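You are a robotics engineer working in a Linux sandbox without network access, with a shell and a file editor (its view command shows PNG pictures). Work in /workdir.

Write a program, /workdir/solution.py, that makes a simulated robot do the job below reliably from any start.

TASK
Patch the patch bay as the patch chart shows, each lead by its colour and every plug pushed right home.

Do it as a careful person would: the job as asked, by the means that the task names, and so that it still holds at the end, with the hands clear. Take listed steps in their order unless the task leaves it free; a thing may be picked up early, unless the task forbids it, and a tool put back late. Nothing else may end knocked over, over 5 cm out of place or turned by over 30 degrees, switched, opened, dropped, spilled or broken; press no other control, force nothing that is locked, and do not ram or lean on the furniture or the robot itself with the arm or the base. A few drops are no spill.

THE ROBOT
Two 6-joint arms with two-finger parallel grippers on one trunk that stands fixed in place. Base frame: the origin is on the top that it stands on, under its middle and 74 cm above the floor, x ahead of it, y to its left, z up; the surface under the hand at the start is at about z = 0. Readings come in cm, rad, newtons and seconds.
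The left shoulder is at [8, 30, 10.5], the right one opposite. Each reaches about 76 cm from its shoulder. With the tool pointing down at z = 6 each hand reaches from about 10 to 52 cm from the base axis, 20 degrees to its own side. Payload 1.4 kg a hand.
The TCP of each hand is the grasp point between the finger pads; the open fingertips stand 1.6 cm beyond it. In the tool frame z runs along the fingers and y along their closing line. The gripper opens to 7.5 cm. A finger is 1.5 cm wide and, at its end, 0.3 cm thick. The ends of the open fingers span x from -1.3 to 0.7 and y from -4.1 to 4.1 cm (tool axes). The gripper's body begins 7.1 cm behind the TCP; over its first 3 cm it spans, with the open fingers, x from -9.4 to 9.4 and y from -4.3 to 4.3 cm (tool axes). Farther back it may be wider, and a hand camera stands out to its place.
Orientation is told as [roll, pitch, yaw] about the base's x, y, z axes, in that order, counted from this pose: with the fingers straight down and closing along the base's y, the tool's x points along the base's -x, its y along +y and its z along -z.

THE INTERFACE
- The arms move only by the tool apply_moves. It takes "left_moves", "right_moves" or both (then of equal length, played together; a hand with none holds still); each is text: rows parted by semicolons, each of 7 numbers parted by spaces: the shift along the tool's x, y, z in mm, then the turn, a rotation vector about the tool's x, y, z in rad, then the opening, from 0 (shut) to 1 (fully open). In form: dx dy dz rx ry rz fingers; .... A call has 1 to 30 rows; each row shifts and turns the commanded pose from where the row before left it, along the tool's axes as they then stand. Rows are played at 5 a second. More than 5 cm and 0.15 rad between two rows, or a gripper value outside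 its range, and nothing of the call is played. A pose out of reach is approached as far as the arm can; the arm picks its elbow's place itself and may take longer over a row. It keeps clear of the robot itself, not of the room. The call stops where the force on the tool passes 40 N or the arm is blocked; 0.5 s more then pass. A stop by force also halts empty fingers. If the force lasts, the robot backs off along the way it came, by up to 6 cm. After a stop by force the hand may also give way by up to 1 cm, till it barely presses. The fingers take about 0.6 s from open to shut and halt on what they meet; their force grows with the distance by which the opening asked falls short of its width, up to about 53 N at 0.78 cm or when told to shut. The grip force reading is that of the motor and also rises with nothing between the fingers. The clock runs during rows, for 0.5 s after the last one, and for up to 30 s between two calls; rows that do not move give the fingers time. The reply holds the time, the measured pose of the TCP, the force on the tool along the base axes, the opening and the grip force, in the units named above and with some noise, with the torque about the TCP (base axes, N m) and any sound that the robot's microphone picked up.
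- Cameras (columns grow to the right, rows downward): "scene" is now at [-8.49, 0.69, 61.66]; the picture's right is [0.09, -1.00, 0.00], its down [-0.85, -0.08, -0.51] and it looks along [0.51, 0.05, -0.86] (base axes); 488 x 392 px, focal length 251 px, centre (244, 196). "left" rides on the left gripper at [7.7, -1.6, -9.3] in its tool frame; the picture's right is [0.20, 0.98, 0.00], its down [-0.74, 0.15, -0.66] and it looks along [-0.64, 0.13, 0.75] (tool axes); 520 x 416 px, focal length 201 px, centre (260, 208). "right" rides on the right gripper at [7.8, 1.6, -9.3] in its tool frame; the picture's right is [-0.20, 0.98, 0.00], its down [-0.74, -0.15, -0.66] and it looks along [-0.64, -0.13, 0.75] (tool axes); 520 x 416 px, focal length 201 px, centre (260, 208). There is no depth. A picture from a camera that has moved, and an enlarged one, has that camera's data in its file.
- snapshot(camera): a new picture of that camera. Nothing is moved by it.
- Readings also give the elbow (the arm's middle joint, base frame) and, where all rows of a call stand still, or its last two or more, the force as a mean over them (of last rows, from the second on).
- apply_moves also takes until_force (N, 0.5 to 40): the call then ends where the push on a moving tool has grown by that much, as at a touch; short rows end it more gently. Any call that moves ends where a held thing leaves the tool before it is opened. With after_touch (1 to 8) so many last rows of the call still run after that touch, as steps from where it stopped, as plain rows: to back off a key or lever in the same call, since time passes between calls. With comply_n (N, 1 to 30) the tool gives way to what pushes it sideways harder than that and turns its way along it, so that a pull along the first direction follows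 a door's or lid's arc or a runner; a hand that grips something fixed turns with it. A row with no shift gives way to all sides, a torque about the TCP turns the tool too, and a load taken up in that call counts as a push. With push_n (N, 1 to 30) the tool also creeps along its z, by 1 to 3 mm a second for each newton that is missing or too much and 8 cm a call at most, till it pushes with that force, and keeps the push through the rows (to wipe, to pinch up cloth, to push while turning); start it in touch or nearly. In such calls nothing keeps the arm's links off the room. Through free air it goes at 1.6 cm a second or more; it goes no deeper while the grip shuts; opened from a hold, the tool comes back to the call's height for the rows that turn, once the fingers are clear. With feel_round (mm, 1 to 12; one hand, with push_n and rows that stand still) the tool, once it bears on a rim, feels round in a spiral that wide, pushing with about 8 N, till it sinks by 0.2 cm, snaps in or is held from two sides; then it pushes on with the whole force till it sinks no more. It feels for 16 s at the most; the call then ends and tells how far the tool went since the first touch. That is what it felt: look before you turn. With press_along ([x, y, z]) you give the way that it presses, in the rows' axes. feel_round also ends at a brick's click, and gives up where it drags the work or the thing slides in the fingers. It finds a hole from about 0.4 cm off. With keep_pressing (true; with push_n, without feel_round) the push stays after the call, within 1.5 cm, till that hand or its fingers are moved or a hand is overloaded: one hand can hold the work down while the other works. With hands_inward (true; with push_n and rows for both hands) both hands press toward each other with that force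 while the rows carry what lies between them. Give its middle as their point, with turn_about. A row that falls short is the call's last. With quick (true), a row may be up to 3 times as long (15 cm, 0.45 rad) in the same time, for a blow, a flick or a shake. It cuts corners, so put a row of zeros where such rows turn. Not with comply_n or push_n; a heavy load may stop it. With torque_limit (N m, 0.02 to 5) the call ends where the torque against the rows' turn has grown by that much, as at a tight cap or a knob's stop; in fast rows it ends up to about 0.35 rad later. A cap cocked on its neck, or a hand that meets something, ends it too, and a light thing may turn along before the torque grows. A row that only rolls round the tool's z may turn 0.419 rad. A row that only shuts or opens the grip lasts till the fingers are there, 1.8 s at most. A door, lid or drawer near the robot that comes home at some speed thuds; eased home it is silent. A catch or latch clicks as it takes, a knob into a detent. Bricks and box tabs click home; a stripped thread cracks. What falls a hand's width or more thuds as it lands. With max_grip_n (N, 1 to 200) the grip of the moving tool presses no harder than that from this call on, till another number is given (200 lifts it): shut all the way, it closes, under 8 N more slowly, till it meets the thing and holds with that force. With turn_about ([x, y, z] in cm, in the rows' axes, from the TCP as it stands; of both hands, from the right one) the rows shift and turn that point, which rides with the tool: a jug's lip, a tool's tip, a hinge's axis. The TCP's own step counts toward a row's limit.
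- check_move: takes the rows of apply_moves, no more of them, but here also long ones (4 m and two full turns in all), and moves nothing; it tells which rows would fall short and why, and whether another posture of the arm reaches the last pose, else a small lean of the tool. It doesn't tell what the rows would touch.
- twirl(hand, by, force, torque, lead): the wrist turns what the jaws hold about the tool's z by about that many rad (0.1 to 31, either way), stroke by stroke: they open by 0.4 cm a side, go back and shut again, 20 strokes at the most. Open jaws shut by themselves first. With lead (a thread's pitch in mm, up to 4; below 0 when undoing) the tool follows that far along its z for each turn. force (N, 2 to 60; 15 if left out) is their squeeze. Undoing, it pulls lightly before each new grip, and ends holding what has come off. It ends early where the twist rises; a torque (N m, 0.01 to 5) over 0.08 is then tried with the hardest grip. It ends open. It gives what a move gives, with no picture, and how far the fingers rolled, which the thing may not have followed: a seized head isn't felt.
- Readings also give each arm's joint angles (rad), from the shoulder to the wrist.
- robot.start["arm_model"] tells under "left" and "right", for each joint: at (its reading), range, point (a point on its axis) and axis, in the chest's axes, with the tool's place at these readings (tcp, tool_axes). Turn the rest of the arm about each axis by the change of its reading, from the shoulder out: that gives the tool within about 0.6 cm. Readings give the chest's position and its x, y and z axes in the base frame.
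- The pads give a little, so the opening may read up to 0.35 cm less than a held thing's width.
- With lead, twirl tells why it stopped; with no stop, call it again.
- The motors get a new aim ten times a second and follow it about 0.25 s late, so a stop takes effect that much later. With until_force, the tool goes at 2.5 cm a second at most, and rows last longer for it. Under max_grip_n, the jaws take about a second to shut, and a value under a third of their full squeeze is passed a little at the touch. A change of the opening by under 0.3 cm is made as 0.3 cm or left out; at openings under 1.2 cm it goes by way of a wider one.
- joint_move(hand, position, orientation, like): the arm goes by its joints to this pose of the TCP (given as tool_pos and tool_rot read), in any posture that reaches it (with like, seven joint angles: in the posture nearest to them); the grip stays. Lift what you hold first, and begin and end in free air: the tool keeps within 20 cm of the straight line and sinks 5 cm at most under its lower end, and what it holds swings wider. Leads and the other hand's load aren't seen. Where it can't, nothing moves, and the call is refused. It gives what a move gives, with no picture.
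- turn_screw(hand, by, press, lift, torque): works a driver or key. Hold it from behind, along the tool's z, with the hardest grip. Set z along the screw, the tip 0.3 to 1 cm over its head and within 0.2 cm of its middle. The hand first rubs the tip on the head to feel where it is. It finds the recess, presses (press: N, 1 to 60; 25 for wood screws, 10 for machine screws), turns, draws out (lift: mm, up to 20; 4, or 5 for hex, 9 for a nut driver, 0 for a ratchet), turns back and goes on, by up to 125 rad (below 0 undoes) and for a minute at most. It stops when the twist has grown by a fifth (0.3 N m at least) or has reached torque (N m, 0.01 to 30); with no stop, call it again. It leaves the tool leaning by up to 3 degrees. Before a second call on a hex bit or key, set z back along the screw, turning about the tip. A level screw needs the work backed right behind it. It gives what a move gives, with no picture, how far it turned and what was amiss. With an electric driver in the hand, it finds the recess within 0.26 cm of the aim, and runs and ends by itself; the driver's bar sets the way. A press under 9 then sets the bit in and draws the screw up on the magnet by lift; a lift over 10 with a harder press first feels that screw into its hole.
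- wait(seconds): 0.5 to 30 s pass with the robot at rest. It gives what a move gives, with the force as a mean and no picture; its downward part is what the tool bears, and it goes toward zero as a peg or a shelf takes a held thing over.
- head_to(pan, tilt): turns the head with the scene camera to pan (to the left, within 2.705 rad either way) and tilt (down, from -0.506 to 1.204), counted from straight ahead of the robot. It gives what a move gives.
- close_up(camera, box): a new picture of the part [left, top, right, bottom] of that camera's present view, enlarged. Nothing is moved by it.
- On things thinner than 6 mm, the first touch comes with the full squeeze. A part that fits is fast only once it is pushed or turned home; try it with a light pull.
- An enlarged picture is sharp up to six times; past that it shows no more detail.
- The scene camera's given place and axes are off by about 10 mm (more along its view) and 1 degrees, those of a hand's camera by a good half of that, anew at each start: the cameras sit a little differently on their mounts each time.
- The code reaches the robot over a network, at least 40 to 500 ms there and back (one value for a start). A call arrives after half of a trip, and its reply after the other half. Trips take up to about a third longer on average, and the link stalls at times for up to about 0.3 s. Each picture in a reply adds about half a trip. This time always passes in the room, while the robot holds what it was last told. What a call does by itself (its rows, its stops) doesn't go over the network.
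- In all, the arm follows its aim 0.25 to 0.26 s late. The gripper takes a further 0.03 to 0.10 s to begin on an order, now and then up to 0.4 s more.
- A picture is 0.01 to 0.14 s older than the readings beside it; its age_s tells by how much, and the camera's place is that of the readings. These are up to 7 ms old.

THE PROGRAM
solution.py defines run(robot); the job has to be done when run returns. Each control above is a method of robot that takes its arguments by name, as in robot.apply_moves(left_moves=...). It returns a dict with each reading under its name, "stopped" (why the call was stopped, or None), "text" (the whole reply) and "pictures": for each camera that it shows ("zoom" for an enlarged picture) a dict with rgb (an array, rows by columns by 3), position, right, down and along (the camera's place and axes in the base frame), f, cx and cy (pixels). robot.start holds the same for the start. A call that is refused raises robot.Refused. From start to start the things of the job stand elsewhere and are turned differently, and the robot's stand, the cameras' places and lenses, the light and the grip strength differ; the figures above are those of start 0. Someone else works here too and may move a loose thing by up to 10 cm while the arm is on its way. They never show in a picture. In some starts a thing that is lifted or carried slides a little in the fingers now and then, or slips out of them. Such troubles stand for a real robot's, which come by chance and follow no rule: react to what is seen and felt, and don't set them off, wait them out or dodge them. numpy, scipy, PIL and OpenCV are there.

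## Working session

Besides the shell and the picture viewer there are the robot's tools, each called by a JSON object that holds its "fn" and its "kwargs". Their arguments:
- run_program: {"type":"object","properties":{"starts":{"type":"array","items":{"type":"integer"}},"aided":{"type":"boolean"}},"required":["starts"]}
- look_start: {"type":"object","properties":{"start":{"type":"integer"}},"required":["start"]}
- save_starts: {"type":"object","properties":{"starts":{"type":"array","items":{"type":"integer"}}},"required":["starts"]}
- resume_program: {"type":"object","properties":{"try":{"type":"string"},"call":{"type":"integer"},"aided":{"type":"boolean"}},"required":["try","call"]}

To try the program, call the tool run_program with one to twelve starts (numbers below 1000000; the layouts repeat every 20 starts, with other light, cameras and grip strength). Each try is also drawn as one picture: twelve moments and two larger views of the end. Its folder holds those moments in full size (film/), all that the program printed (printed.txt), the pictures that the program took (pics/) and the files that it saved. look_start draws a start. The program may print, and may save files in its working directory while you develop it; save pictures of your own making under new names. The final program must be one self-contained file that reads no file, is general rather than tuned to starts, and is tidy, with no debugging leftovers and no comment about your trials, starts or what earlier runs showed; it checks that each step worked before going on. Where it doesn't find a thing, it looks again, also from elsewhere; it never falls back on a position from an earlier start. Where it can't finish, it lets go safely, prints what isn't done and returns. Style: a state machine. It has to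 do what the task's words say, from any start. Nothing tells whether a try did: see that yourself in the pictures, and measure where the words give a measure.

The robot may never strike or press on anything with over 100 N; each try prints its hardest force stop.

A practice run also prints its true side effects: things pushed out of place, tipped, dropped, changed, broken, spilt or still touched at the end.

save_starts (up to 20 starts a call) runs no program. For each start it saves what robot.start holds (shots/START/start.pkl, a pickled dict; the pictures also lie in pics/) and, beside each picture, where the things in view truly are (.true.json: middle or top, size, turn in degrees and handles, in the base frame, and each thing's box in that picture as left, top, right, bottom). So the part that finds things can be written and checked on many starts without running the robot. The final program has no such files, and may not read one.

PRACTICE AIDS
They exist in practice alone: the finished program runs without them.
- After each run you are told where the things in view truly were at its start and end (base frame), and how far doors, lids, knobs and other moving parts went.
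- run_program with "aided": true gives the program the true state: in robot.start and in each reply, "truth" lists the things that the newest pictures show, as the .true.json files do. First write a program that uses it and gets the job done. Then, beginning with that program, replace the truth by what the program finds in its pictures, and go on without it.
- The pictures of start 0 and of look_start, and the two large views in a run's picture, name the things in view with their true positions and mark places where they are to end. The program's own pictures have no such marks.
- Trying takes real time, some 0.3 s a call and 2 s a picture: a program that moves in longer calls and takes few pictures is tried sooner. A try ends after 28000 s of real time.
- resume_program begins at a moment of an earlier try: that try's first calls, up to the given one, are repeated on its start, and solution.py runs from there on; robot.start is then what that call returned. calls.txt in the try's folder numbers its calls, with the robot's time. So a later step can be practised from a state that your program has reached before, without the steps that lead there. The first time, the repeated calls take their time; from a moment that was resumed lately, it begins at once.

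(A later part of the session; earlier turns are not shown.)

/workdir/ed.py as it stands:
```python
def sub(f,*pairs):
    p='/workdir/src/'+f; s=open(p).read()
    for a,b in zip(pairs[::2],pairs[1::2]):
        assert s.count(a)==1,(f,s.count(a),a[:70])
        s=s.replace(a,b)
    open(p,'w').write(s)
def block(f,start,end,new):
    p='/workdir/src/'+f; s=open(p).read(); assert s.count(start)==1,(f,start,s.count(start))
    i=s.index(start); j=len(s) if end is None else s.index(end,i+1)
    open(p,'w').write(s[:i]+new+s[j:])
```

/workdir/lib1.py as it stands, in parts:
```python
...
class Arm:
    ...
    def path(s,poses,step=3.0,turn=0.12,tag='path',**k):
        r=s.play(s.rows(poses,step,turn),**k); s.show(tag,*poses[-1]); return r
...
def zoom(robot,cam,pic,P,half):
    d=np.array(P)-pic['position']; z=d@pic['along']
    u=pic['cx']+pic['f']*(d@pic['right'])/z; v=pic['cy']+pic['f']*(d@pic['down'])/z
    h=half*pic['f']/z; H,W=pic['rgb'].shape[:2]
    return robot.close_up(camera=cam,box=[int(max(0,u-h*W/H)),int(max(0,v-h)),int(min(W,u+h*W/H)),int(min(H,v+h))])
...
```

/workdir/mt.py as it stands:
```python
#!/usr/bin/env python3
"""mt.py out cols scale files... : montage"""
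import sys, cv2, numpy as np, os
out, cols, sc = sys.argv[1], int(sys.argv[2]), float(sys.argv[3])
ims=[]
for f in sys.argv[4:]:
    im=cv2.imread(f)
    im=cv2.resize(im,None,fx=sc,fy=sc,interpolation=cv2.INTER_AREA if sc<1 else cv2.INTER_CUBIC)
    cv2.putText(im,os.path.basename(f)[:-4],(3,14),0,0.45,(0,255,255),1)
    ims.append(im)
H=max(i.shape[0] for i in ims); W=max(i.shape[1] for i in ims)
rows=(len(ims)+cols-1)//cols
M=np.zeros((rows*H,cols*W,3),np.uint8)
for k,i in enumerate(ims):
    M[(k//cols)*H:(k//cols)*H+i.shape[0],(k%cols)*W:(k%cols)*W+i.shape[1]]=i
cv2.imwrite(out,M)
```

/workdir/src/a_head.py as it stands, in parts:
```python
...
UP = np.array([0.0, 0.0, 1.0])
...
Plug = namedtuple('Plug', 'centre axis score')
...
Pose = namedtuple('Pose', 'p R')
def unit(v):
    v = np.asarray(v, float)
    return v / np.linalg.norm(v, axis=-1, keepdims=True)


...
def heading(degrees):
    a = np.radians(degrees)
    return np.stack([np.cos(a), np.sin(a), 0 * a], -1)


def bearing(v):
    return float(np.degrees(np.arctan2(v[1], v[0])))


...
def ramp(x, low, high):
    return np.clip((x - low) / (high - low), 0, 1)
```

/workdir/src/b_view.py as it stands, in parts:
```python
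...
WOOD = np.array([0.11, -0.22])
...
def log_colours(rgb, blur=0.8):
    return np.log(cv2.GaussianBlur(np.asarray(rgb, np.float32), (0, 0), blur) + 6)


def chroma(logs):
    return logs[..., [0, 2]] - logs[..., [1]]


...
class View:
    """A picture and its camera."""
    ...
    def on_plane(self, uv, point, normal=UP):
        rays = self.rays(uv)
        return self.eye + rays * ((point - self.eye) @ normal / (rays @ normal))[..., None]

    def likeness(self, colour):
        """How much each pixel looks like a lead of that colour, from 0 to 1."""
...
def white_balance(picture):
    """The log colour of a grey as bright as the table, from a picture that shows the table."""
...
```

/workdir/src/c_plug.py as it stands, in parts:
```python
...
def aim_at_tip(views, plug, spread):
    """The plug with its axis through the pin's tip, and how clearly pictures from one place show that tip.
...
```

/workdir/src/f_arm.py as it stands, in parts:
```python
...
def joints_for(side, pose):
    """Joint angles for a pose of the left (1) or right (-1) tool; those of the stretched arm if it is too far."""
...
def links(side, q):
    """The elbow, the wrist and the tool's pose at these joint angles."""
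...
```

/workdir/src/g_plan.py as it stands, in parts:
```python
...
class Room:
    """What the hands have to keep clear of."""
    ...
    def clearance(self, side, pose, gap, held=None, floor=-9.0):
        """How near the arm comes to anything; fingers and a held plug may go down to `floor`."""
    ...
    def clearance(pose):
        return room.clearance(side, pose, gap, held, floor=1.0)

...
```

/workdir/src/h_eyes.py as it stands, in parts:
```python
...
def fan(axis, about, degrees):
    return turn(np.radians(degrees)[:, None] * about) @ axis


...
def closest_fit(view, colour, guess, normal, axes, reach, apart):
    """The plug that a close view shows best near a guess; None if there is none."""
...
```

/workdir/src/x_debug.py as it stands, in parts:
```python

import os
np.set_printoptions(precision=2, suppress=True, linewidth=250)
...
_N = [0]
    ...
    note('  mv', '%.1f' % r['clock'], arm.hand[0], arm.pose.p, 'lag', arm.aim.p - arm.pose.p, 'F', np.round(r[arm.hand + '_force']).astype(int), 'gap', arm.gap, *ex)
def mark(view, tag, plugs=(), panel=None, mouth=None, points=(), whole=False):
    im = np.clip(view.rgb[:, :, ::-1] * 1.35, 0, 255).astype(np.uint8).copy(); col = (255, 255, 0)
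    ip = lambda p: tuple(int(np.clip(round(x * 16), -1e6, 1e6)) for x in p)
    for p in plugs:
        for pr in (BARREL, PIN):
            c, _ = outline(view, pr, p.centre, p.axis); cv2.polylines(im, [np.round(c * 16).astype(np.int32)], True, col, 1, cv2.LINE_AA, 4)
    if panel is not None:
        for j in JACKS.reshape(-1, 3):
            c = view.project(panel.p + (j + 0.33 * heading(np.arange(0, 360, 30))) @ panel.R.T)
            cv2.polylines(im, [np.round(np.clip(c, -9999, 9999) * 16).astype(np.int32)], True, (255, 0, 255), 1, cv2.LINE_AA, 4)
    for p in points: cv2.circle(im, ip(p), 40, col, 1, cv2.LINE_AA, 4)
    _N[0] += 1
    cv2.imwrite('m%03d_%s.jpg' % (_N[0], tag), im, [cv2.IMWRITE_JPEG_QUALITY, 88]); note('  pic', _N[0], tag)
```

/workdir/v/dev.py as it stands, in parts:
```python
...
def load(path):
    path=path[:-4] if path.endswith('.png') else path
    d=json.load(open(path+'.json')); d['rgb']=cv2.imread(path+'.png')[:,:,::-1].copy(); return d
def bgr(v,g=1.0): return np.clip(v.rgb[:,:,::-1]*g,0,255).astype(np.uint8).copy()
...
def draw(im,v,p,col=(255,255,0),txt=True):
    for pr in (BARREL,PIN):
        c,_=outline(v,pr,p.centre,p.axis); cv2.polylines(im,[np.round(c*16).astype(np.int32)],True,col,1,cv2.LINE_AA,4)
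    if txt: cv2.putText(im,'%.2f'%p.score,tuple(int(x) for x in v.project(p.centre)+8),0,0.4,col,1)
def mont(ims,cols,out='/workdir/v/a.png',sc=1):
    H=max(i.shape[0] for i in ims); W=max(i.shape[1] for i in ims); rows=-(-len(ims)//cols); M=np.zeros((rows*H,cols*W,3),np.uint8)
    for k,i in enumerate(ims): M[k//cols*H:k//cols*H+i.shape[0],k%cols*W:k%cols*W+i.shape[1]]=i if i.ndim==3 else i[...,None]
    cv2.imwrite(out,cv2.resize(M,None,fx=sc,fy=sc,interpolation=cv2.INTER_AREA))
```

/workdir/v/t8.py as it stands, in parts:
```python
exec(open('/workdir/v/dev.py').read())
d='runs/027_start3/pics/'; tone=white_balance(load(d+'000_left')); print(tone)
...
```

```bash
cd /workdir && cat v/dev.py | head -30 && cat > v/t9.py <<'E'
exec(open('/workdir/v/dev.py').read())
import pickle,re
D=pickle.load(open('/workdir/runs/030_start0/probe.pkl','rb'))
c=Counter(re.sub(r'[-\d.]+','#',t)[:200] for _,_,t in D)
for k,v in c.most_common(12): print(v,k)
room=Room(Pose(np.array([200.,0,5.8]),np.eye(3)),[])
bad=np.array(["robot's body" in t for _,_,t in D])
cl=np.array([room.clearance(1,Pose(p,R),3.0) for p,R,t in D])
for lo,hi in zip([-99,-2,-1,0,1,2,3,4,6],[-2,-1,0,1,2,3,4,6,99]): m=(cl>=lo)&(cl<hi); print(lo,hi,m.sum(),bad[m].sum())
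E
python v/t9.py
```

```text
import glob,json,sys,time,pickle,os
for f in sorted(glob.glob('/workdir/src/[a-y]_*.py')): exec(compile(open(f).read(),f,'exec'))
np.set_printoptions(precision=2,suppress=True,linewidth=200)
def load(path):
    path=path[:-4] if path.endswith('.png') else path
    d=json.load(open(path+'.json')); d['rgb']=cv2.imread(path+'.png')[:,:,::-1].copy(); return d
def bgr(v,g=1.0): return np.clip(v.rgb[:,:,::-1]*g,0,255).astype(np.uint8).copy()
def ip(p): return tuple(int(round(x*16)) for x in p)
def draw(im,v,p,col=(255,255,0),txt=True):
    for pr in (BARREL,PIN):
        c,_=outline(v,pr,p.centre,p.axis); cv2.polylines(im,[np.round(c*16).astype(np.int32)],True,col,1,cv2.LINE_AA,4)
    if txt: cv2.putText(im,'%.2f'%p.score,tuple(int(x) for x in v.project(p.centre)+8),0,0.4,col,1)
def mont(ims,cols,out='/workdir/v/a.png',sc=1):
    H=max(i.shape[0] for i in ims); W=max(i.shape[1] for i in ims); rows=-(-len(ims)//cols); M=np.zeros((rows*H,cols*W,3),np.uint8)
    for k,i in enumerate(ims): M[k//cols*H:k//cols*H+i.shape[0],k%cols*W:k%cols*W+i.shape[1]]=i if i.ndim==3 else i[...,None]
    cv2.imwrite(out,cv2.resize(M,None,fx=sc,fy=sc,interpolation=cv2.INTER_AREA))
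577 every row is in reach
168 left hand would fall short: row # (row #: the arm would meet the robot's body; short by # cm and # rad; no clear posture reaches the last pose from here)
125 left hand would fall short: row # (row #: the arm would meet the robot's body; short by # cm and # rad; no clear posture reaches the last pose from here; it does with the tool turned by [#, #, #] rad 
10 left hand would fall short: row # (row #: the arm would meet the robot's body; short by # cm and # rad; another posture of the arm reaches the last pose)
9 left hand would fall short: row # (row #: joint # at its end (# is at the shoulder); short by # cm and # rad; no clear posture reaches the last pose from here; it does with the tool turned by [#, #, #
6 left hand would fall short: row # (row #: joint # at its end (# is at the shoulder); short by # cm and # rad; no clear posture reaches the last pose from here)
5 left hand would fall short: row # (row #: joint # at its end (# is at the shoulder); short by # cm and # rad; another posture of the arm reaches the last pose)
-99 -2 199 141
-2 -1 40 24
-1 0 56 28
0 1 70 33
1 2 66 26
2 3 85 25
3 4 76 17
4 6 145 9
6 99 163 0
```

```bash
cd /workdir && cat > v/t9.py <<'E'
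exec(open('/workdir/v/dev.py').read())
import pickle,re
D=pickle.load(open('/workdir/runs/030_start0/probe.pkl','rb'))
for p,R,t in D:
    if 'joint' in t and 'its end' in t: print(joints_for(1,Pose(p,R)),t[38:75], 'another' in t)
D=[d for d in D if 'its end' not in d[2] and 'another' not in d[2]]
bad=np.array(["robot's body" in t for _,_,t in D])
P=np.array([d[0] for d in D]); R=np.array([d[1] for d in D])
L=[links(1,joints_for(1,Pose(p,r))) for p,r,_ in D]
import matplotlib; matplotlib.use('Agg'); import matplotlib.pyplot as plt
f,ax=plt.subplots(2,3,figsize=(15,10))
for a,(nm,pt) in zip(ax.ravel(),[('tcp',[0,0,0]),('cam',[8.6,-1.7,-10.3]),('-8z',[0,0,-8]),('rail-',[-9,0,-8.4]),('wrist',[-4.4,0,-16.6]),('+4',[4,0,-9])]):
    X=P+R@np.array(pt); a.scatter(X[:,1],X[:,0],c=np.where(bad,'r','g'),s=8); a.set_title(nm); a.set_aspect('equal'); a.invert_xaxis(); a.grid()
plt.tight_layout(); plt.savefig('/workdir/v/a.png',dpi=85)
E
rm -f v/a.png; python v/t9.py
```

```text
[-1.4  -0.35  2.4   1.24  1.96  1.81]  1: joint 6 at its end (1 is at the s False
[ 1.7   0.23  2.13  1.31  1.58 -1.88]  1: joint 6 at its end (1 is at the s False
[ 1.75  0.03  2.23  1.28  1.87 -1.86]  1: joint 6 at its end (1 is at the s False
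[ 1.88 -0.3   2.66  0.35  1.77 -1.48]  1: joint 6 at its end (1 is at the s False
[-1.53 -0.52  2.55  1.04  1.39  1.64]  1: joint 6 at its end (1 is at the s True
[ 1.65  0.26  2.07  1.29  1.51 -1.82]  1: joint 6 at its end (1 is at the s False
[ 1.43  0.3   1.4   1.42  1.59 -1.77]  1: joint 6 at its end (1 is at the s True
[ 1.86 -0.43  2.5   0.87  1.64 -1.84]  1: joint 6 at its end (1 is at the s True
[ 1.64  0.14  2.14  0.66  1.54 -1.73]  1: joint 6 at its end (1 is at the s False
[ 2.07 -0.04  2.29  1.34  1.65 -1.46]  1: joint 6 at its end (1 is at the s False
[-1.74 -0.36  2.55  1.09  1.74  1.64]  1: joint 6 at its end (1 is at the s False
[ 1.55  0.29  1.93  0.84  1.49 -1.81]  1: joint 6 at its end (1 is at the s False
[ 1.73 -0.16  2.26  1.05  1.47 -1.51]  1: joint 6 at its end (1 is at the s False
[ 1.59 -0.23  2.34  1.09  1.63 -1.61]  1: joint 6 at its end (1 is at the s True
[ 1.59  0.11  2.08  0.82  1.37 -1.97]  1: joint 6 at its end (1 is at the s False
[ 1.5  -0.15  2.39  0.63  1.57 -1.84]  1: joint 6 at its end (1 is at the s False
[ 2.01 -0.08  2.45  0.87  1.87 -1.62]  1: joint 6 at its end (1 is at the s False
[ 1.79  0.27  1.86  0.92  1.75 -1.88]  1: joint 6 at its end (1 is at the s False
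[ 1.73  0.11  2.37  0.25  1.9  -1.78]  1: joint 6 at its end (1 is at the s False
[ 1.61 -0.55  2.53  1.04  1.58 -1.76]  1: joint 6 at its end (1 is at the s TrueTraceback (most recent call last):
  File "/workdir/v/t9.py", line 10, in <module>
    import matplotlib; matplotlib.use('Agg'); import matplotlib.pyplot as plt
    ^^^^^^^^^^^^^^^^^
ModuleNotFoundError: No module named 'matplotlib'
```

View /workdir/v/a.png

```text
The path /workdir/v/a.png does not exist. Please provide a valid path.
```

```bash
cd /workdir && cat > v/t9.py <<'E'
exec(open('/workdir/v/dev.py').read())
import pickle,re
D=pickle.load(open('/workdir/runs/030_start0/probe.pkl','rb'))
D=[d for d in D if 'its end' not in d[2] and 'another' not in d[2]]
bad=np.array(["robot's body" in t for _,_,t in D])
P=np.array([d[0] for d in D]); R=np.array([d[1] for d in D])
ims=[]
for nm,pt in [('tcp',[0,0,0]),('cam',[8.6,-1.7,-10.3]),('-8z',[0,0,-8]),('rail-',[-9,0,-8.4]),('wrist',[-4.4,0,-16.6]),('+4',[4,0,-9])]:
    im=np.full((400,480,3),255,np.uint8); X=P+R@np.array(pt)
    px=lambda x:(int((52-x[1])*7.5),int((40-x[0])*7.5))
    for g in range(-10,60,10): cv2.line(im,px([g,60]),px([g,-20]),(200,200,200)); cv2.line(im,px([60,g]),px([-20,g]),(200,200,200))
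    cv2.circle(im,px([6,30]),30,(0,0,0)); cv2.circle(im,px([0,0]),30,(0,0,0))
    for x,b in zip(X,bad): cv2.circle(im,px(x),2,(0,0,255) if b else (0,160,0),-1)
    cv2.putText(im,nm,(5,15),0,0.6,0); ims.append(im)
mont(ims,3)
E
rm -f v/a.png; python v/t9.py
```

```text
(no output)
```

View /workdir/v/a.png

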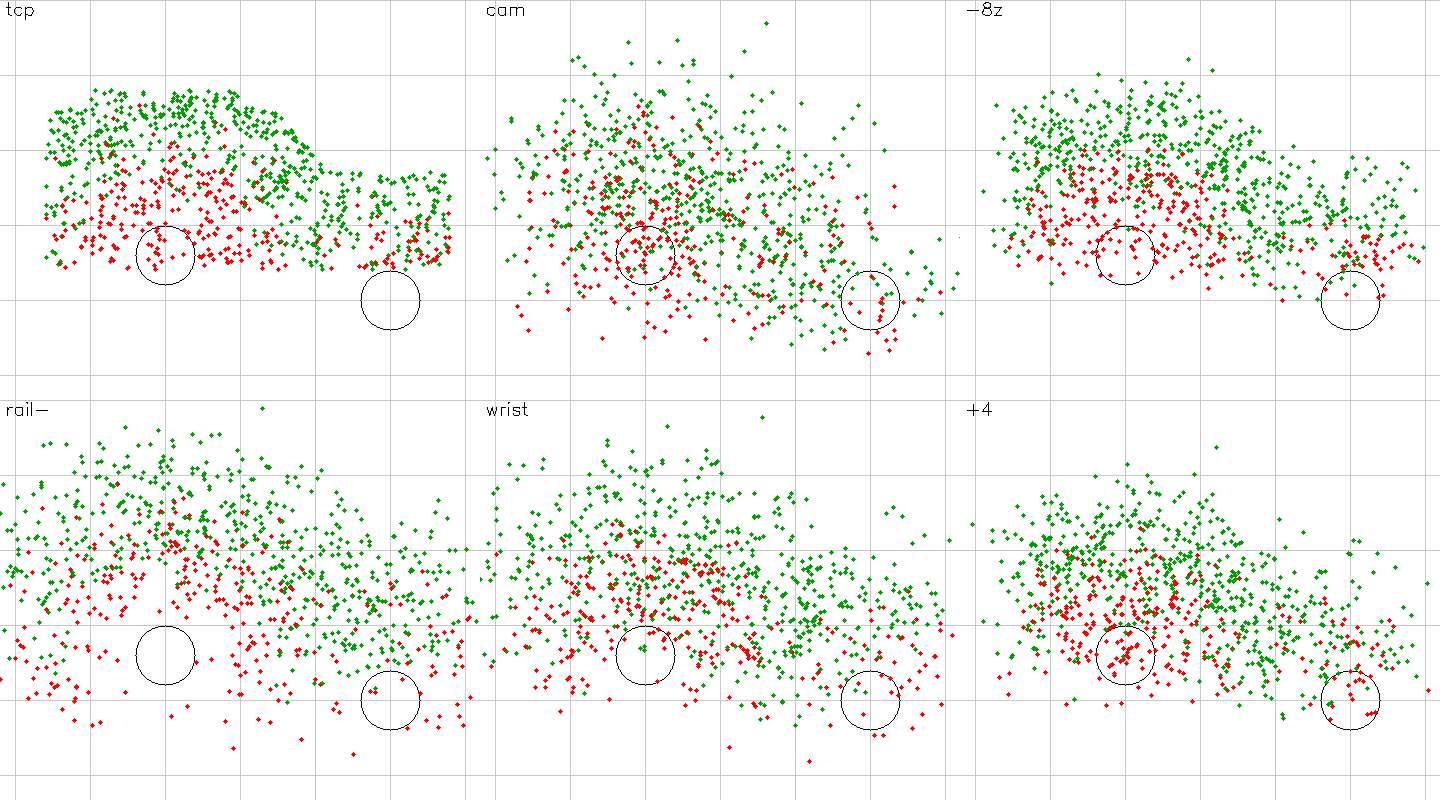

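```bash
cd /workdir && cat >> v/t9.py <<'E'
from scipy.optimize import minimize
def marg(x):
    X=P+R@np.array([x[0],0,x[1]])
    a=np.sqrt((X[:,0]-x[2])**2+(X[:,1]-30)**2+np.maximum(X[:,2]-x[3],0)**2)-x[4]
    b=np.hypot(X[:,0]-x[5],X[:,1])-x[6]
    c=np.hypot(P[:,0]-x[2],P[:,1]-30)+np.maximum(P[:,2]-x[3],0)-x[7]
    return np.min([a,b,c],axis=0)
f=lambda x:np.sum(np.logaddexp(0,marg(x)*np.where(bad,1,-1)/0.7))
x=minimize(f,[0,-8,6,12,14.5,0,11,9],method='Powell').x; print(x,f(x)); m=marg(x)
for lo,hi in zip([-99,-2,-1,0,1,2,3,4,6],[-2,-1,0,1,2,3,4,6,99]): k=(m>=lo)&(m<hi); print(lo,hi,k.sum(),bad[k].sum())
for k in np.where(bad&(m>0.7))[0]: print(P[k],R[k][:,2],R[k][:,0],round(m[k],1),D[k][2][75:110])
E
python v/t9.py
```

```text
[-1.13 -8.63  2.87  9.05 17.01 -2.61 10.62 11.99] 223.3009015492247
-99 -2 213 199
-2 -1 33 27
-1 0 43 26
0 1 53 22
1 2 48 7
2 3 73 10
3 4 52 2
4 6 114 0
6 99 241 0
[25.9  33.36 13.27] [ 0.79 -0.03 -0.61] [-0.61  0.02 -0.79] 3.2 dy; short by 1.2 cm and 0.07 rad; n
[ 4.35 -0.53  1.6 ] [-0.38  0.38 -0.84] [-0.89 -0.41  0.21] 1.1 dy; short by 1.8 cm and 0.017 rad; 
[15.62 13.77 13.25] [ 0.1  -0.77 -0.63] [-0.08  0.63 -0.77] 2.0 dy; short by 2.1 cm and 0.122 rad; 
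[13.74  2.35  1.6 ] [ 0.44 -0.04 -0.9 ] [0.16 0.99 0.04] 1.8 dy; short by 0.9 cm and 0.052 rad; 
[ 5.97  8.77 10.36] [-0.03 -0.66 -0.75] [ 0.03  0.75 -0.66] 1.7 dy; short by 12.4 cm and 0.541 rad;
[7.07 2.52 1.6 ] [-0.09 -0.39 -0.92] [-0.1   0.92 -0.39] 1.0 dy; short by 2.7 cm and 0.105 rad; 
[ 9.22 -4.96  1.6 ] [ 0.15 -0.15 -0.98] [ 0.14  0.98 -0.13] 0.8 dy; short by 2.9 cm and 0.105 rad; 
[8.05 7.28 1.6 ] [ 0.17  0.09 -0.98] [-0.68  0.73 -0.06] 0.8 dy; short by 1.1 cm and 0.017 rad; 
[18.98 26.22  5.  ] [-0.12  0.19 -0.97] [0.78 0.62 0.03] 0.9 dy; short by 0.5 cm and 0.052 rad; 
[18.57 15.35  5.  ] [ 0.22 -0.63 -0.75] [-0.56  0.54 -0.62] 0.7 dy; short by 5.9 cm and 0.244 rad; 
[ 5.86 -6.37  1.6 ] [ 0.09  0.35 -0.93] [-0.95 -0.25 -0.18] 2.0 dy; short by 2.2 cm and 0.017 rad; 
[ 5.05 15.78  5.  ] [-0.07  0.33 -0.94] [0.78 0.61 0.16] 1.3 dy; short by 9.3 cm and 0.593 rad; 
[15.72 17.66  1.6 ] [ 0.14  0.16 -0.98] [0.88 0.43 0.2 ] 0.8 dy; short by 1.6 cm and 0.157 rad; 
[7.92 1.1  1.6 ] [-0.25 -0.53 -0.81] [ 0.28  0.76 -0.59] 2.6 dy; short by 2.3 cm and 0.105 rad; 
[ 8.33 -7.98  5.  ] [ 0.12 -0.11 -0.99] [-0.66  0.73 -0.16] 2.6 dy; short by 3.4 cm and 0.052 rad; 
[8.3  9.29 5.  ] [ 0.14  0.18 -0.97] [0.98 0.12 0.16] 0.8 dy; short by 2.8 cm and 0.209 rad; 
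[9.94 2.6  9.61] [-0.09  0.23 -0.97] [0.69 0.71 0.1 ] 1.9 dy; short by 0.3 cm and 0.017 rad; 
[20.46 22.06  1.6 ] [ 0.13 -0.03 -0.99] [-0.52  0.85 -0.1 ] 2.1 dy; short by 1.4 cm and 0.07 rad; n
[17.14 16.98  9.31] [ 0.06 -0.18 -0.98] [-0.09 -0.98  0.18] 2.2 dy; short by 0.3 cm and 0.017 rad; 
[ 8.02 -3.4   1.6 ] [-0.07  0.1  -0.99] [-0.22  0.97  0.12] 2.1 dy; short by 1.8 cm and 0.052 rad; 
[7.71 9.84 1.6 ] [-0.08  0.13 -0.99] [ 0.98  0.18 -0.06] 2.5 dy; short by 2.1 cm and 0.157 rad; 
[24.22 36.86 17.2 ] [ 0.98 -0.05 -0.19] [-0.19  0.01 -0.98] 1.6 dy; short by 1.9 cm and 0.157 rad; 
[20.74 37.85  5.  ] [ 0.1   0.3  -0.95] [-0.98 -0.11 -0.14] 2.4 dy; short by 1.9 cm and 0.035 rad; 
[ 8.85 -3.6   1.6 ] [ 0.04 -0.17 -0.98] [-0.97  0.24 -0.08] 1.8 dy; short by 3.9 cm and 0.017 rad; 
[22.8  21.87 14.96] [ 0.77 -0.47 -0.44] [-0.38  0.23 -0.9 ] 1.0 dy; short by 3.7 cm and 0.244 rad; 
[11.58 -7.86  3.58] [ 0.55  0.05 -0.84] [-0.17  0.98 -0.05] 2.9 dy; short by 0.9 cm and 0.035 rad; 
[10.43 -2.1   1.6 ] [ 0.26 -0.04 -0.97] [-0.27  0.96 -0.11] 0.9 dy; short by 1.8 cm and 0.052 rad; 
[18.86 44.58  5.  ] [ 0.07  0.36 -0.93] [-0.8  -0.53 -0.27] 3.7 dy; short by 0.4 cm and 0.017 rad; 
```

```bash
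cd /workdir && cat > v/t9.py <<'E'
exec(open('/workdir/v/dev.py').read())
import pickle,re
D=pickle.load(open('/workdir/runs/030_start0/probe.pkl','rb'))
D=[d for d in D if 'its end' not in d[2] and 'another' not in d[2] and d[0][1]>11]
bad=np.array(["robot's body" in t for _,_,t in D])
P=np.array([d[0] for d in D]); R=np.array([d[1] for d in D])
Q=np.array([joints_for(1,Pose(p,r)) for p,r,_ in D])
L=[links(1,q) for q in Q]; E=np.array([l[0] for l in L]); W=np.array([l[1] for l in L])
from scipy.optimize import minimize
def seg(X,A,B):
    d=B-A; t=np.clip(np.sum((X-A)*d,-1)/np.sum(d*d,-1),0,1); return np.linalg.norm(X-A-t[...,None]*d,axis=-1)
S=np.array([6,30,10.5])
def margs(x):
    out=[]
    for k in range(K):
        b=x[6+4*k:10+4*k]; X=P+R@b[:3]
        out.append(seg(X,np.array([x[0],30,x[1]]),np.array([x[0],30,x[2]]))-b[3])
        out.append(seg(X,S+0*E,E)-b[3]+x[3])
    return np.array(out)
marg=lambda x:-0.3*np.log(np.exp(-margs(x)/0.3).sum(0))
f=lambda x:np.sum(np.minimum(np.logaddexp(0,marg(x)*np.where(bad,1,-1)/0.5),5))
rng=np.random.default_rng(0)
for K,init in ((1,[0,0,-8,14]),(3,[6,0,-9,9,-6,0,-9,9,0,0,-2,9]),(5,[7,3,-9,8,-7,3,-9,8,7,-3,-9,8,-7,-3,-9,8,0,0,-2,9])):
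    r=minimize(f,np.r_[6,0,10,3,0,0,init],method='BFGS'); x=r.x; m=marg(x); print(K,x[:4],x[6:].reshape(-1,4),r.fun,'wrong',np.sum(bad!=(m<0)),len(bad))
    print(Counter(margs(x).argmin(0)[bad]))
E
python v/t9.py
```

```text
1 [1.76 0.   4.31 4.97] [[-0.63 -0.54 -8.34 18.61]] 94.9055247989519 wrong 38 654
Counter({np.int64(0): 130, np.int64(1): 110})
3 [-1.39  0.    0.55  7.66] [[  7.86  -2.09 -11.86  15.41]
 [-10.42   1.79  -7.34  18.44]
 [ -3.14  -0.18  -5.54  20.92]] 37.22746862799177 wrong 11 654
Counter({np.int64(4): 100, np.int64(5): 68, np.int64(1): 58, np.int64(2): 8, np.int64(0): 5, np.int64(3): 1})
5 [-2.36 -0.65 -0.65  8.84] [[  6.56   1.19  -9.1    6.79]
 [  2.16  11.16   7.21   8.23]
 [  7.78  -2.08 -11.84  16.65]
 [ -7.59 -11.78  -7.54  11.18]
 [ -3.47  -0.13  -6.08  22.18]] 37.312680861274174 wrong 12 654
Counter({np.int64(8): 86, np.int64(9): 75, np.int64(5): 59, np.int64(2): 12, np.int64(4): 6, np.int64(7): 2})
```

```bash
cd /workdir && python - <<'E'
s=open('v/t9.py').read()
s=s[:s.index('def margs')]+'''
def margs(x):
    out=[]
    for k in range(K):
        b=x[3+4*k:7+4*k]; X=P+R@b[:3]
        out.append(seg(X,np.array([x[2],30,0]),np.array([x[2],30,x[1]]))-b[3]-x[0])
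        out.append(seg(X,S+2*unit((W-S)*[1,1,0]),E)-b[3])
    return np.array(out)
marg=lambda x:margs(x).min(0)
f=lambda x:np.sum(np.minimum(np.logaddexp(0,-0.3*np.log(np.exp(-margs(x)/0.3).sum(0))*np.where(bad,1,-1)/0.5),5))+(x[2]-5.5)**2
for K,init in ((2,[8,-2,-11,7,-3,0,-6,11]),(3,[8,-2,-11,7,-9,0,-9,9,-3,0,-6,11])):
    r=minimize(f,np.r_[2,5,6,init],method='BFGS'); x=r.x; m=marg(x); print(K,x[:3],x[3:].reshape(-1,4),r.fun,'wrong',np.sum(bad!=(m<0)),len(bad))
    print(Counter(margs(x).argmin(0)[bad].tolist())); print(np.sort(m[bad])[-8:],np.sort(m[~bad])[:8])
'''
open('v/t9.py','w').write(s)
E
python v/t9.py
```

```text
2 [5.73 3.75 2.89] [[  7.79  -2.12 -11.22   6.28]
 [ -3.05  -0.09  -5.25  11.44]] 52.93339726884924 wrong 14 654
Counter({2: 136, 1: 51, 3: 45, 0: 8})
[0.03 0.18 0.22 0.34 0.66 1.44 1.49 1.51] [-1.95 -1.49 -0.72 -0.71 -0.27 -0.18  0.21  0.23]
3 [5.9  3.37 2.87] [[  7.8   -2.12 -11.23   6.27]
 [ -7.29   0.02  -7.27  10.83]
 [ -2.45  -0.08  -4.83  11.06]] 50.610855017131776 wrong 13 654
Counter({4: 127, 1: 50, 5: 36, 2: 11, 0: 8, 3: 8})
[-0.03  0.02  0.34  0.36  0.5   0.66  1.22  1.28] [-2.11 -1.45 -0.9  -0.41 -0.34 -0.18  0.1   0.28]
```

```bash
cd /workdir && ls runs/029_start0/pics | tail -8; ls runs/029_start0/pics | wc -l; tail -5 runs/029_start0/calls.txt | cut -c1-200; cat runs/029_start0/pics/$(ls runs/029_start0/pics | grep zoom.json | tail -1); df -h . | tail -1; du -sh runs; cat v/t7.py
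```

```text
210_zoom.json
210_zoom.png
211_zoom.json
211_zoom.png
214_left.json
214_left.png
216_zoom.json
216_zoom.png
112
187 308.2 s apply_moves
188 309.4 s apply_moves
189 310.9 s apply_moves
190 313.9 s apply_moves
191 314.8 s apply_moves
{"position": [20.8, 37.97, 13.87], "right": [0.0524, 0.9986, 0.0078], "down": [0.7398, -0.044, 0.6714], "along": [0.6708, -0.0295, -0.741], "f": 880.2, "cx": 305.9, "cy": 271.4, "age_s": 0.025}/dev/vda        252G  2.0G   80G   3% /
527M	runs
exec(open('/workdir/v/dev.py').read())
for s in range(20):
    T=json.load(open(f'shots/{s}/pics/000_scene.true.json'))['things']
    sc=load(f'shots/{s}/pics/000_scene'); v=View(sc,white_balance(sc))
    bay=search_panel(v,blank_print(),[Pose(np.array([32,0,PANEL_Z]),about_z(a)) for a in range(-45,46,3)],16)[0]
    sc=load(f'shots/{s}/pics/000_scene'); room=Room(bay,[(60,0),(-90,0)])
    room.loose=[(t['name'].split()[0],Plug(np.array(t['centre'])-1.0*heading(t['yaw']-90),heading(t['yaw']-90),1)) for t in T if t['name'].endswith('plug')]
    t0=time.time(); out=[]
    for col,p in room.loose:
        g=best_grasp(room,p,(1,-1),True); r=''
        if g is None:
            g=best_grasp(room,p,(1,-1),False); r='R'
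            if g is not None:
                lay=resting_pose(room,g.side,g.pose,within(p,g.pose),None); r+='!' if lay is None else '(%d,%d>%d,%d)'%(*p.centre[:2],*lay.p[:2])
        out.append(col[0]+r+('X' if g is None else '%.1f'%g.cost))
    held=within(Plug(np.array([0,0,0.7]),heading(0),1),across_plug(Plug(np.array([0,0,0.7]),heading(0),1),TIP-.8,1,0,0))
    ms=[meeting(room,sd,held,room.mouth(j),None) for sd,j in((1,(1,0)),(-1,(1,4)))]
    hb=within(Plug(np.zeros(3),-UP,1),barrel_hold(Plug(np.zeros(3),-UP,1),0))
    print(s,bay.p[:2].round(),round(bearing(bay.R[:,0])),' '.join(out),[(m.give.p.tolist(),m.yaw) for m in ms],[plugging_yaw(room,sd,j,hb) for sd,j in((-1,(0,0)),(1,(0,4)))],'%.1f'%(time.time()-t0))
```

```bash
cd /workdir && python - <<'E'
from ed import *
sub('x_debug.py',"def mark(view, tag, plugs=(), panel=None, mouth=None, points=(), whole=False):","def mark(view, tag, plugs=(), panel=None, mouth=None, points=(), whole=False, **extra):",
"    cv2.imwrite('m%03d_%s.jpg'","""    plain = lambda x: [plain(y) for y in x] if isinstance(x, (list, tuple)) else x
    pickle.dump(dict(rgb=view.rgb.astype(np.uint8), position=view.eye, right=view.axes[0], down=view.axes[1], along=view.axes[2], f=view.f, cx=view.middle[0] + 0.5, cy=view.middle[1] + 0.5,
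                     tone=log_colours(view.rgb[:9, :9])[2, 2] - view.logs[2, 2], plugs=plain(plugs), panel=plain(panel), **{k: plain(v) for k, v in extra.items()}), open('m%03d_%s.pkl' % (_N[0], tag), 'wb'))
    cv2.imwrite('m%03d_%s.jpg'""","import os","import os, pickle")
E
cat >> v/dev.py <<'E'
def marked(path):
    d=pickle.load(open(glob.glob(path+'*.pkl')[0],'rb')); v=View(d,d['tone'])
    d['plugs']=[Plug(*p) for p in d['plugs']]; d['panel']=d['panel'] and Pose(*d['panel'])
    return v,d
E
cat > v/t10.py <<'E'
exec(open('/workdir/v/dev.py').read())
ims=[]
for s,m in((0,47),(1,12),(3,17),(1,82)):
    d=f'runs/029_start{s}/'; ref=cv2.imread(glob.glob(d+'m%03d*.jpg'%m)[0]).astype(float)
    best=min(glob.glob(d+'pics/*zoom.png'),key=lambda f:(lambda im:np.abs(im*1.35-ref).mean() if im.shape==ref.shape else 1e9)(cv2.imread(f)))
    print(best)
    v=View(load(best),white_balance(load(d+'pics/000_left'))) if os.path.exists(d+'pics/000_left.png') else View(load(best),white_balance(load(f'shots/{s}/pics/000_left')))
    c=chroma(v.logs); tg=1-c@WOOD/(WOOD@WOOD)
    ims+=[bgr(v,1.6),np.clip(tg*160,0,255).astype(np.uint8),np.clip((v.grey+2.5)*80,0,255).astype(np.uint8),(v.likeness('white')*255).astype(np.uint8)]
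    for nm,(u,w) in (('barrel',(268,260)),('wood',(330,250)),('finger',(100,350))): print('  ',nm,v.grey[w-5:w+5,u-5:u+5].mean().round(2),c[w-5:w+5,u-5:u+5].mean((0,1)),c[w-5:w+5,u-5:u+5].std((0,1)))
mont(ims,4,sc=0.66)
E
rm -f v/a.png; python v/t10.py
```

```text
runs/029_start0/pics/216_zoom.png
   barrel -0.41 [ 0.03 -0.09] [0.01 0.01]
   wood -1.29 [ 0.15 -0.39] [0.04 0.04]
   finger -1.49 [ 0.14 -0.23] [0.04 0.05]
runs/029_start1/pics/047_zoom.png
   barrel -0.71 [ 0.04 -0.11] [0.01 0.01]
   wood -1.43 [ 0.18 -0.37] [0.02 0.02]
   finger -1.39 [ 0.08 -0.16] [0.02 0.02]
runs/029_start3/pics/069_zoom.png
   barrel -0.58 [ 0.05 -0.1 ] [0.01 0.01]
   wood -1.29 [ 0.17 -0.37] [0.01 0.03]
   finger -1.48 [ 0.14 -0.18] [0.02 0.03]
runs/029_start1/pics/281_zoom.png
   barrel -0.71 [ 0.04 -0.11] [0.01 0.01]
   wood -1.31 [ 0.17 -0.36] [0.01 0.02]
   finger -1.15 [ 0.1 -0.2] [0.01 0.02]
```

View /workdir/v/a.png

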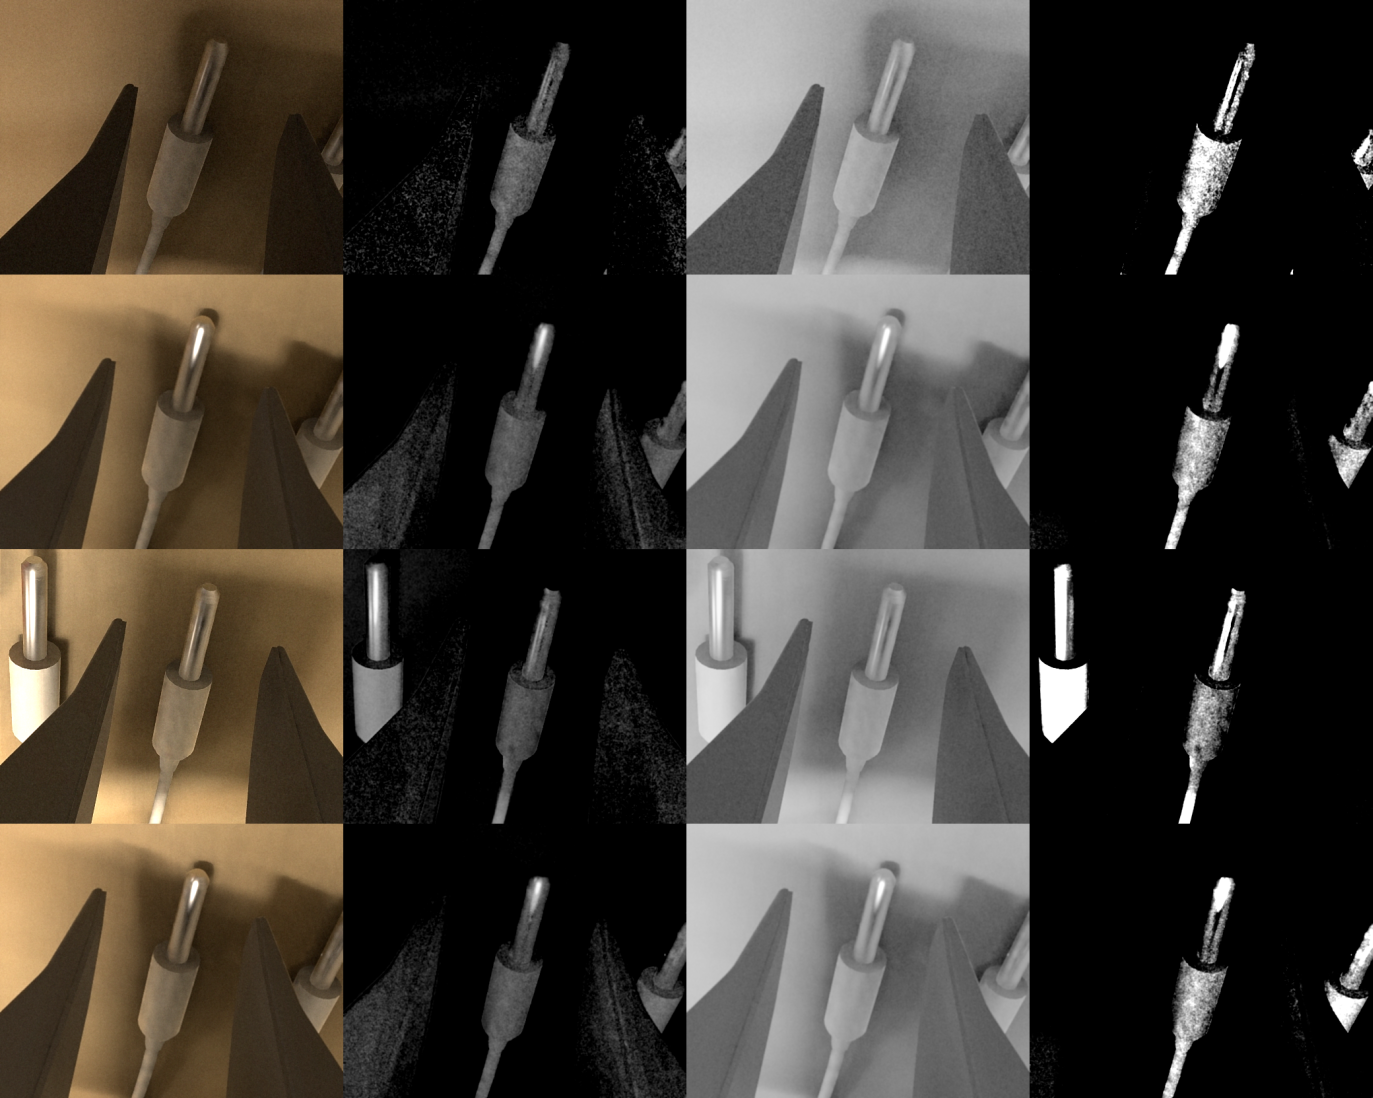

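```bash
cd /workdir && python - <<'E'
from ed import *
block('b_view.py',"            towards_grey = 1 - c @ WOOD","            return (like * lit)","""            # Shade is lit from the table, and makes both the wood and a white thing warmer.
            towards_grey = 1 - c @ WOOD / (WOOD @ WOOD) + 0.5 * np.clip(-self.grey, 0, 1.2)
            like = ramp(towards_grey, 0.3, 0.65) * ramp(np.linalg.norm(c, axis=2), 0.36, 0.24)
            around = cv2.blur(self.grey, (int(self.f / 5) + 1,) * 2)
            lit = np.maximum(ramp(self.grey, -1.15, -0.8), ramp(self.grey - around, -0.1, 0.15) * ramp(self.grey, -1.5, -1.1))
""")
E
cat > v/t10.py <<'E'
exec(open('/workdir/v/dev.py').read())
ims=[]; mark=lambda *a,**k:None; note=print
for s,n in((0,216),(1,47),(3,69),(1,281)):
    d=f'runs/029_start{s}/'; v=View(load(d+'pics/%03d_zoom'%n),white_balance(load(f'shots/{s}/pics/000_left')))
    c=v.on_plane([260,230],0.7*UP); ax=unit(v.on_plane([290,60],0.7*UP)-c); guess=Plug(c,ax,1)
    axes = fan(heading(bearing(guess.axis)), UP, np.arange(-36, 37, 6))
    p = closest_fit(v, 'white', guess, UP, np.vstack([axes, unit(axes - 0.35 * UP), -axes]), 2.2, 0.3)
    im=bgr(v,1.6); a=aim_at_tip([v],p,0.1); draw(im,v,p); draw(im,v,a,(255,0,255)); ims+=[im,(v.likeness('white')*255).astype(np.uint8)]
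mont(ims,4,sc=0.66)
E
rm -f v/a.png; python v/t10.py; head -c 900 v/t5.py; echo; head -c 600 v/t6.py
```

```text
sight [0.82, 0.19] (0.7249245279073443, array([ 1.1 ,  0.04, -0.34]), array([-0.95,  0.29,  0.15]))
sight [0.84, 0.3] (0.7457463940039251, array([ 0.03, -0.01,  0.92]), array([-0.99, -0.11,  0.1 ]))
sight [0.79, 0.2] (0.6736800220306938, array([0.65, 0.01, 0.02]), array([-0.87,  0.48,  0.13]))
sight [0.79, 0.23] (0.6388574579960304, array([ 0.06, -0.13,  0.94]), array([-0.99, -0.12,  0.11]))
exec(open('/workdir/v/dev.py').read())
st=pickle.load(open('shots/0/start.pkl','rb')); d='runs/016_start0/pics/'
R0=np.diag([-1.,1,-1]); R=Rotation.from_euler('xyz',st['left_tool_rot']).as_matrix()@R0; p=np.array(st['left_tool_pos'])
v0=View(load(d+'000_left')); eye_t=R.T@(v0.eye-p); ax_t=v0.axes@R; tone=white_balance(load(d+'000_left'))
def toolpose(v):
    R=np.linalg.solve(v.axes,ax_t); U,_,V=np.linalg.svd(R); R=U@V; return Pose(v.eye-R@eye_t,R)
ims=[]
for n in [40,51,54,64,67,77,81,91,94,104,107,117]:
    v=View(load(d+'%03d_zoom'%n),tone); T=toolpose(v); t=time.time()
    axes=np.array([T.R@[np.sin(a),0,np.cos(a)] for a in np.radians([15,30,45])]); c=T.p+T.R@[0.3,0,0.7]
    f=find_plugs(v,'green',c,v.rays(v.project(c)),axes,lambda x:np.linalg.norm(x-c,axis=-1)<2.5,0.1,0)
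    if not f: print(n,'none'); continue
    g=fit_plug(v,'green',f[0]); h=aim_at_tip(v,g,0.15); g2=fit_plug(v,'gr
exec(open('/workdir/v/t5.py').read().split('ims=[]')[0])
ims=[]; pr=np.load('v/print0.npy')
L=lambda g:'%s %5.1f %5.1f s%.2f'%(g.centre,*np.degrees([np.arctan2(*(g.axis)[[0,2]]),np.arcsin((g.axis)[1])]),g.score)
for n in [24,29,40,51,54,64,67,77,81,91,94,104,107,117]:
    V=View(load(d+'%03d_zoom'%n),tone); T=toolpose(V); v=V.within(T); t=time.time(); like=v.likeness('green')
    axes=np.array([[np.sin(a),0,np.cos(a)] for a in np.radians([15,30,45])]); c=np.array([0.3,0,0.7] if n!=24 else [-3.5,0,4.5])
    if n<40: 
        f=find_plugs(v,'green',c,v.rays(v.project(c)),axes,lambda x:np.linalg.
```

View /workdir/v/a.png

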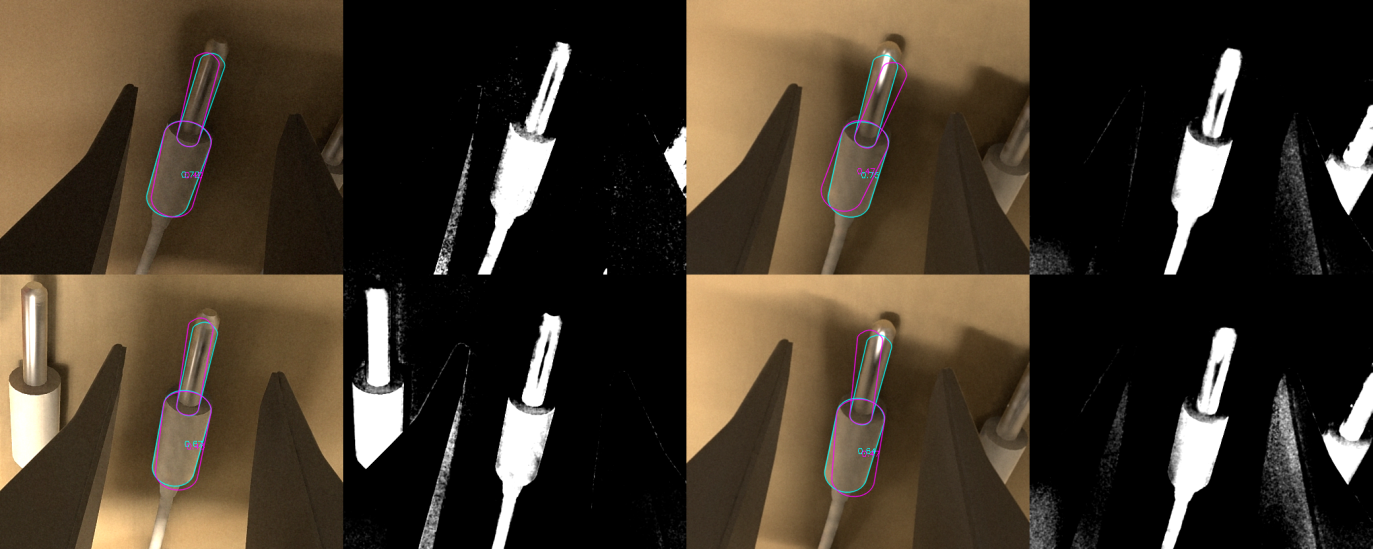

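```bash
cd /workdir && grep -h -B2 '^lying' runs/029_start*/log.txt | grep -v '^--' | paste - - - | sed 's/sight ([^)]*)//' | cut -c1-170; rm -f v/a.png; python mt.py v/a.png 5 0.55 $(ls runs/029_start*/m*lying.jpg | awk 'NR%2==0' | head -15)
```

```text
 (0.78 [ 0.46  0.08 -0.39] [-0.9   0.36  0.26])	  pic 7 lying	lying 0.26 tip [19.84 19.86  1.5 ] slope -0.26 rest 0.70
 (0.75 [ 0.6  -0.09 -0.49] [-0.95  0.18  0.26])	  pic 12 lying	lying 0.41 tip [21.21 23.79  1.38] slope -0.25 rest 0.70
 (0.81 [ 0.64  0.14 -0.72] [-0.98  0.04  0.22])	  pic 17 lying	lying 0.32 tip [15.35 18.52  0.99] slope -0.22 rest 0.70
 (0.60 [ 0.6   0.04 -0.53] [-0.95  0.07  0.29])	  pic 22 lying	lying 0.37 tip [ 8.47 19.    1.57] slope -0.31 rest 0.70
 (0.54 [ 0.08  0.15 -0.19] [-0.96  0.28  0.06])	  pic 27 lying	lying 0.48 tip [ 9.37 19.8   1.24] slope -0.21 rest 0.70
 (0.69 [ 0.6   0.19 -0.7 ] [-0.95  0.11  0.3 ])	  pic 32 lying	lying 0.34 tip [ 9.74 18.86  1.38] slope -0.30 rest 0.70
 (0.53 [ 0.02  0.19 -0.34] [-0.99  0.03  0.1 ])	  pic 37 lying	lying 0.50 tip [ 8.36 18.39  0.63] slope -0.04 rest 0.70
 (0.61 [ 0.6   0.01 -0.59] [-0.95  0.09  0.29])	  pic 42 lying	lying 0.37 tip [ 9.89 18.75  1.38] slope -0.27 rest 0.70
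 (0.88 [ 0.09  0.11 -0.11] [-0.91 -0.41 -0.03])	  pic 7 lying	lying 0.61 tip [ 32.51 -26.9    0.66] slope -0.04 rest 0.70
 (0.57 [ 0.97 -0.01 -0.82] [-1.  -0.   0.1])	  pic 27 lying	lying 0.39 tip [22.   18.95  0.12] slope -0.03 rest 0.70
 (0.84 [ 0.3  -0.13 -0.38] [-0.99 -0.07 -0.08])	  pic 36 lying	lying 0.72 tip [28.43 15.15 -0.49] slope 0.23 rest 0.30
 (0.76 [0.44 0.58 0.3 ] [ 0.64  0.75 -0.15])	  pic 53 lying	lying 0.68 tip [45.36 22.26  0.22] slope 0.18 rest 0.30
 (0.77 [0.   0.02 0.14] [ 0.68 -0.72  0.14])	  pic 65 lying	lying 0.48 tip [27.88 -4.93  1.38] slope -0.11 rest 0.70
 (0.43 [ 0.02 -0.63 -0.64] [-0.29  0.95 -0.07])	  pic 87 lying	lying 0.37 tip [20.12 14.97 -0.42] slope 0.12 rest 0.43
 (0.87 [ 0.02  0.11 -0.19] [-0.87  0.47 -0.17])	  pic 7 lying	lying 0.64 tip [27.   22.86 -0.33] slope 0.19 rest 0.30
 (0.90 [-0.26  0.11  0.14] [-0.99 -0.13  0.01])	  pic 12 lying	lying 0.48 tip [13.38 -6.12  1.59] slope -0.24 rest 0.70
 (0.61 [-0.28 -0.07  0.03] [-0.87  0.46 -0.2 ])	  pic 17 lying	lying 0.50 tip [25.36 18.35 -0.5 ] slope 0.31 rest 0.30
 (0.90 [0.02 0.16 0.08] [-1.    0.01 -0.02])	  pic 22 lying	lying 0.56 tip [ 13.79 -10.16   0.83] slope -0.03 rest 0.70
 (0.89 [-0.23  0.12  0.07] [-0.93 -0.35 -0.04])	  pic 27 lying	lying 0.36 tip [  9.78 -14.24   0.61] slope 0.03 rest 0.70
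 (0.85 [-0.13  0.18  0.18] [-0.9  -0.43  0.09])	  pic 32 lying	lying 0.44 tip [ 10.76 -20.4    1.34] slope -0.11 rest 0.70
 (0.87 [-0.17  0.1   0.22] [-0.83 -0.55  0.11])	  pic 37 lying	lying 0.53 tip [  9.77 -20.7    1.73] slope -0.21 rest 0.70
 (0.85 [-0.15  0.1   0.22] [-0.94 -0.33  0.11])	  pic 42 lying	lying 0.38 tip [  9.   -19.45   1.94] slope -0.28 rest 0.70
 (0.85 [-0.18  0.11  0.26] [-0.92 -0.36  0.14])	  pic 47 lying	lying 0.55 tip [  8.53 -19.82   1.7 ] slope -0.17 rest 0.70
 (0.86 [-0.23  0.14  0.29] [-0.91 -0.36  0.19])	  pic 52 lying	lying 0.54 tip [  8.98 -20.04   2.2 ] slope -0.31 rest 0.70
 (0.85 [0.16 0.15 0.06] [-0.89  0.45 -0.  ])	  pic 7 lying	lying 0.46 tip [16.1  11.45  0.54] slope 0.07 rest 0.70
 (0.89 [ 0.22 -0.24 -0.09] [-0.92 -0.38  0.03])	  pic 12 lying	lying 0.55 tip [ 16.6  -18.47   0.72] slope -0.02 rest 0.70
 (0.82 [-1.3   0.5   0.22] [-0.89  0.42 -0.15])	  pic 32 lying	lying 0.27 tip [10.11 17.72  0.21] slope 0.15 rest 0.30
 (0.76 [ 0.15  0.12 -0.11] [-0.9   0.42 -0.13])	  pic 33 lying	lying 0.66 tip [10.24 17.85  0.18] slope 0.15 rest 0.30
```

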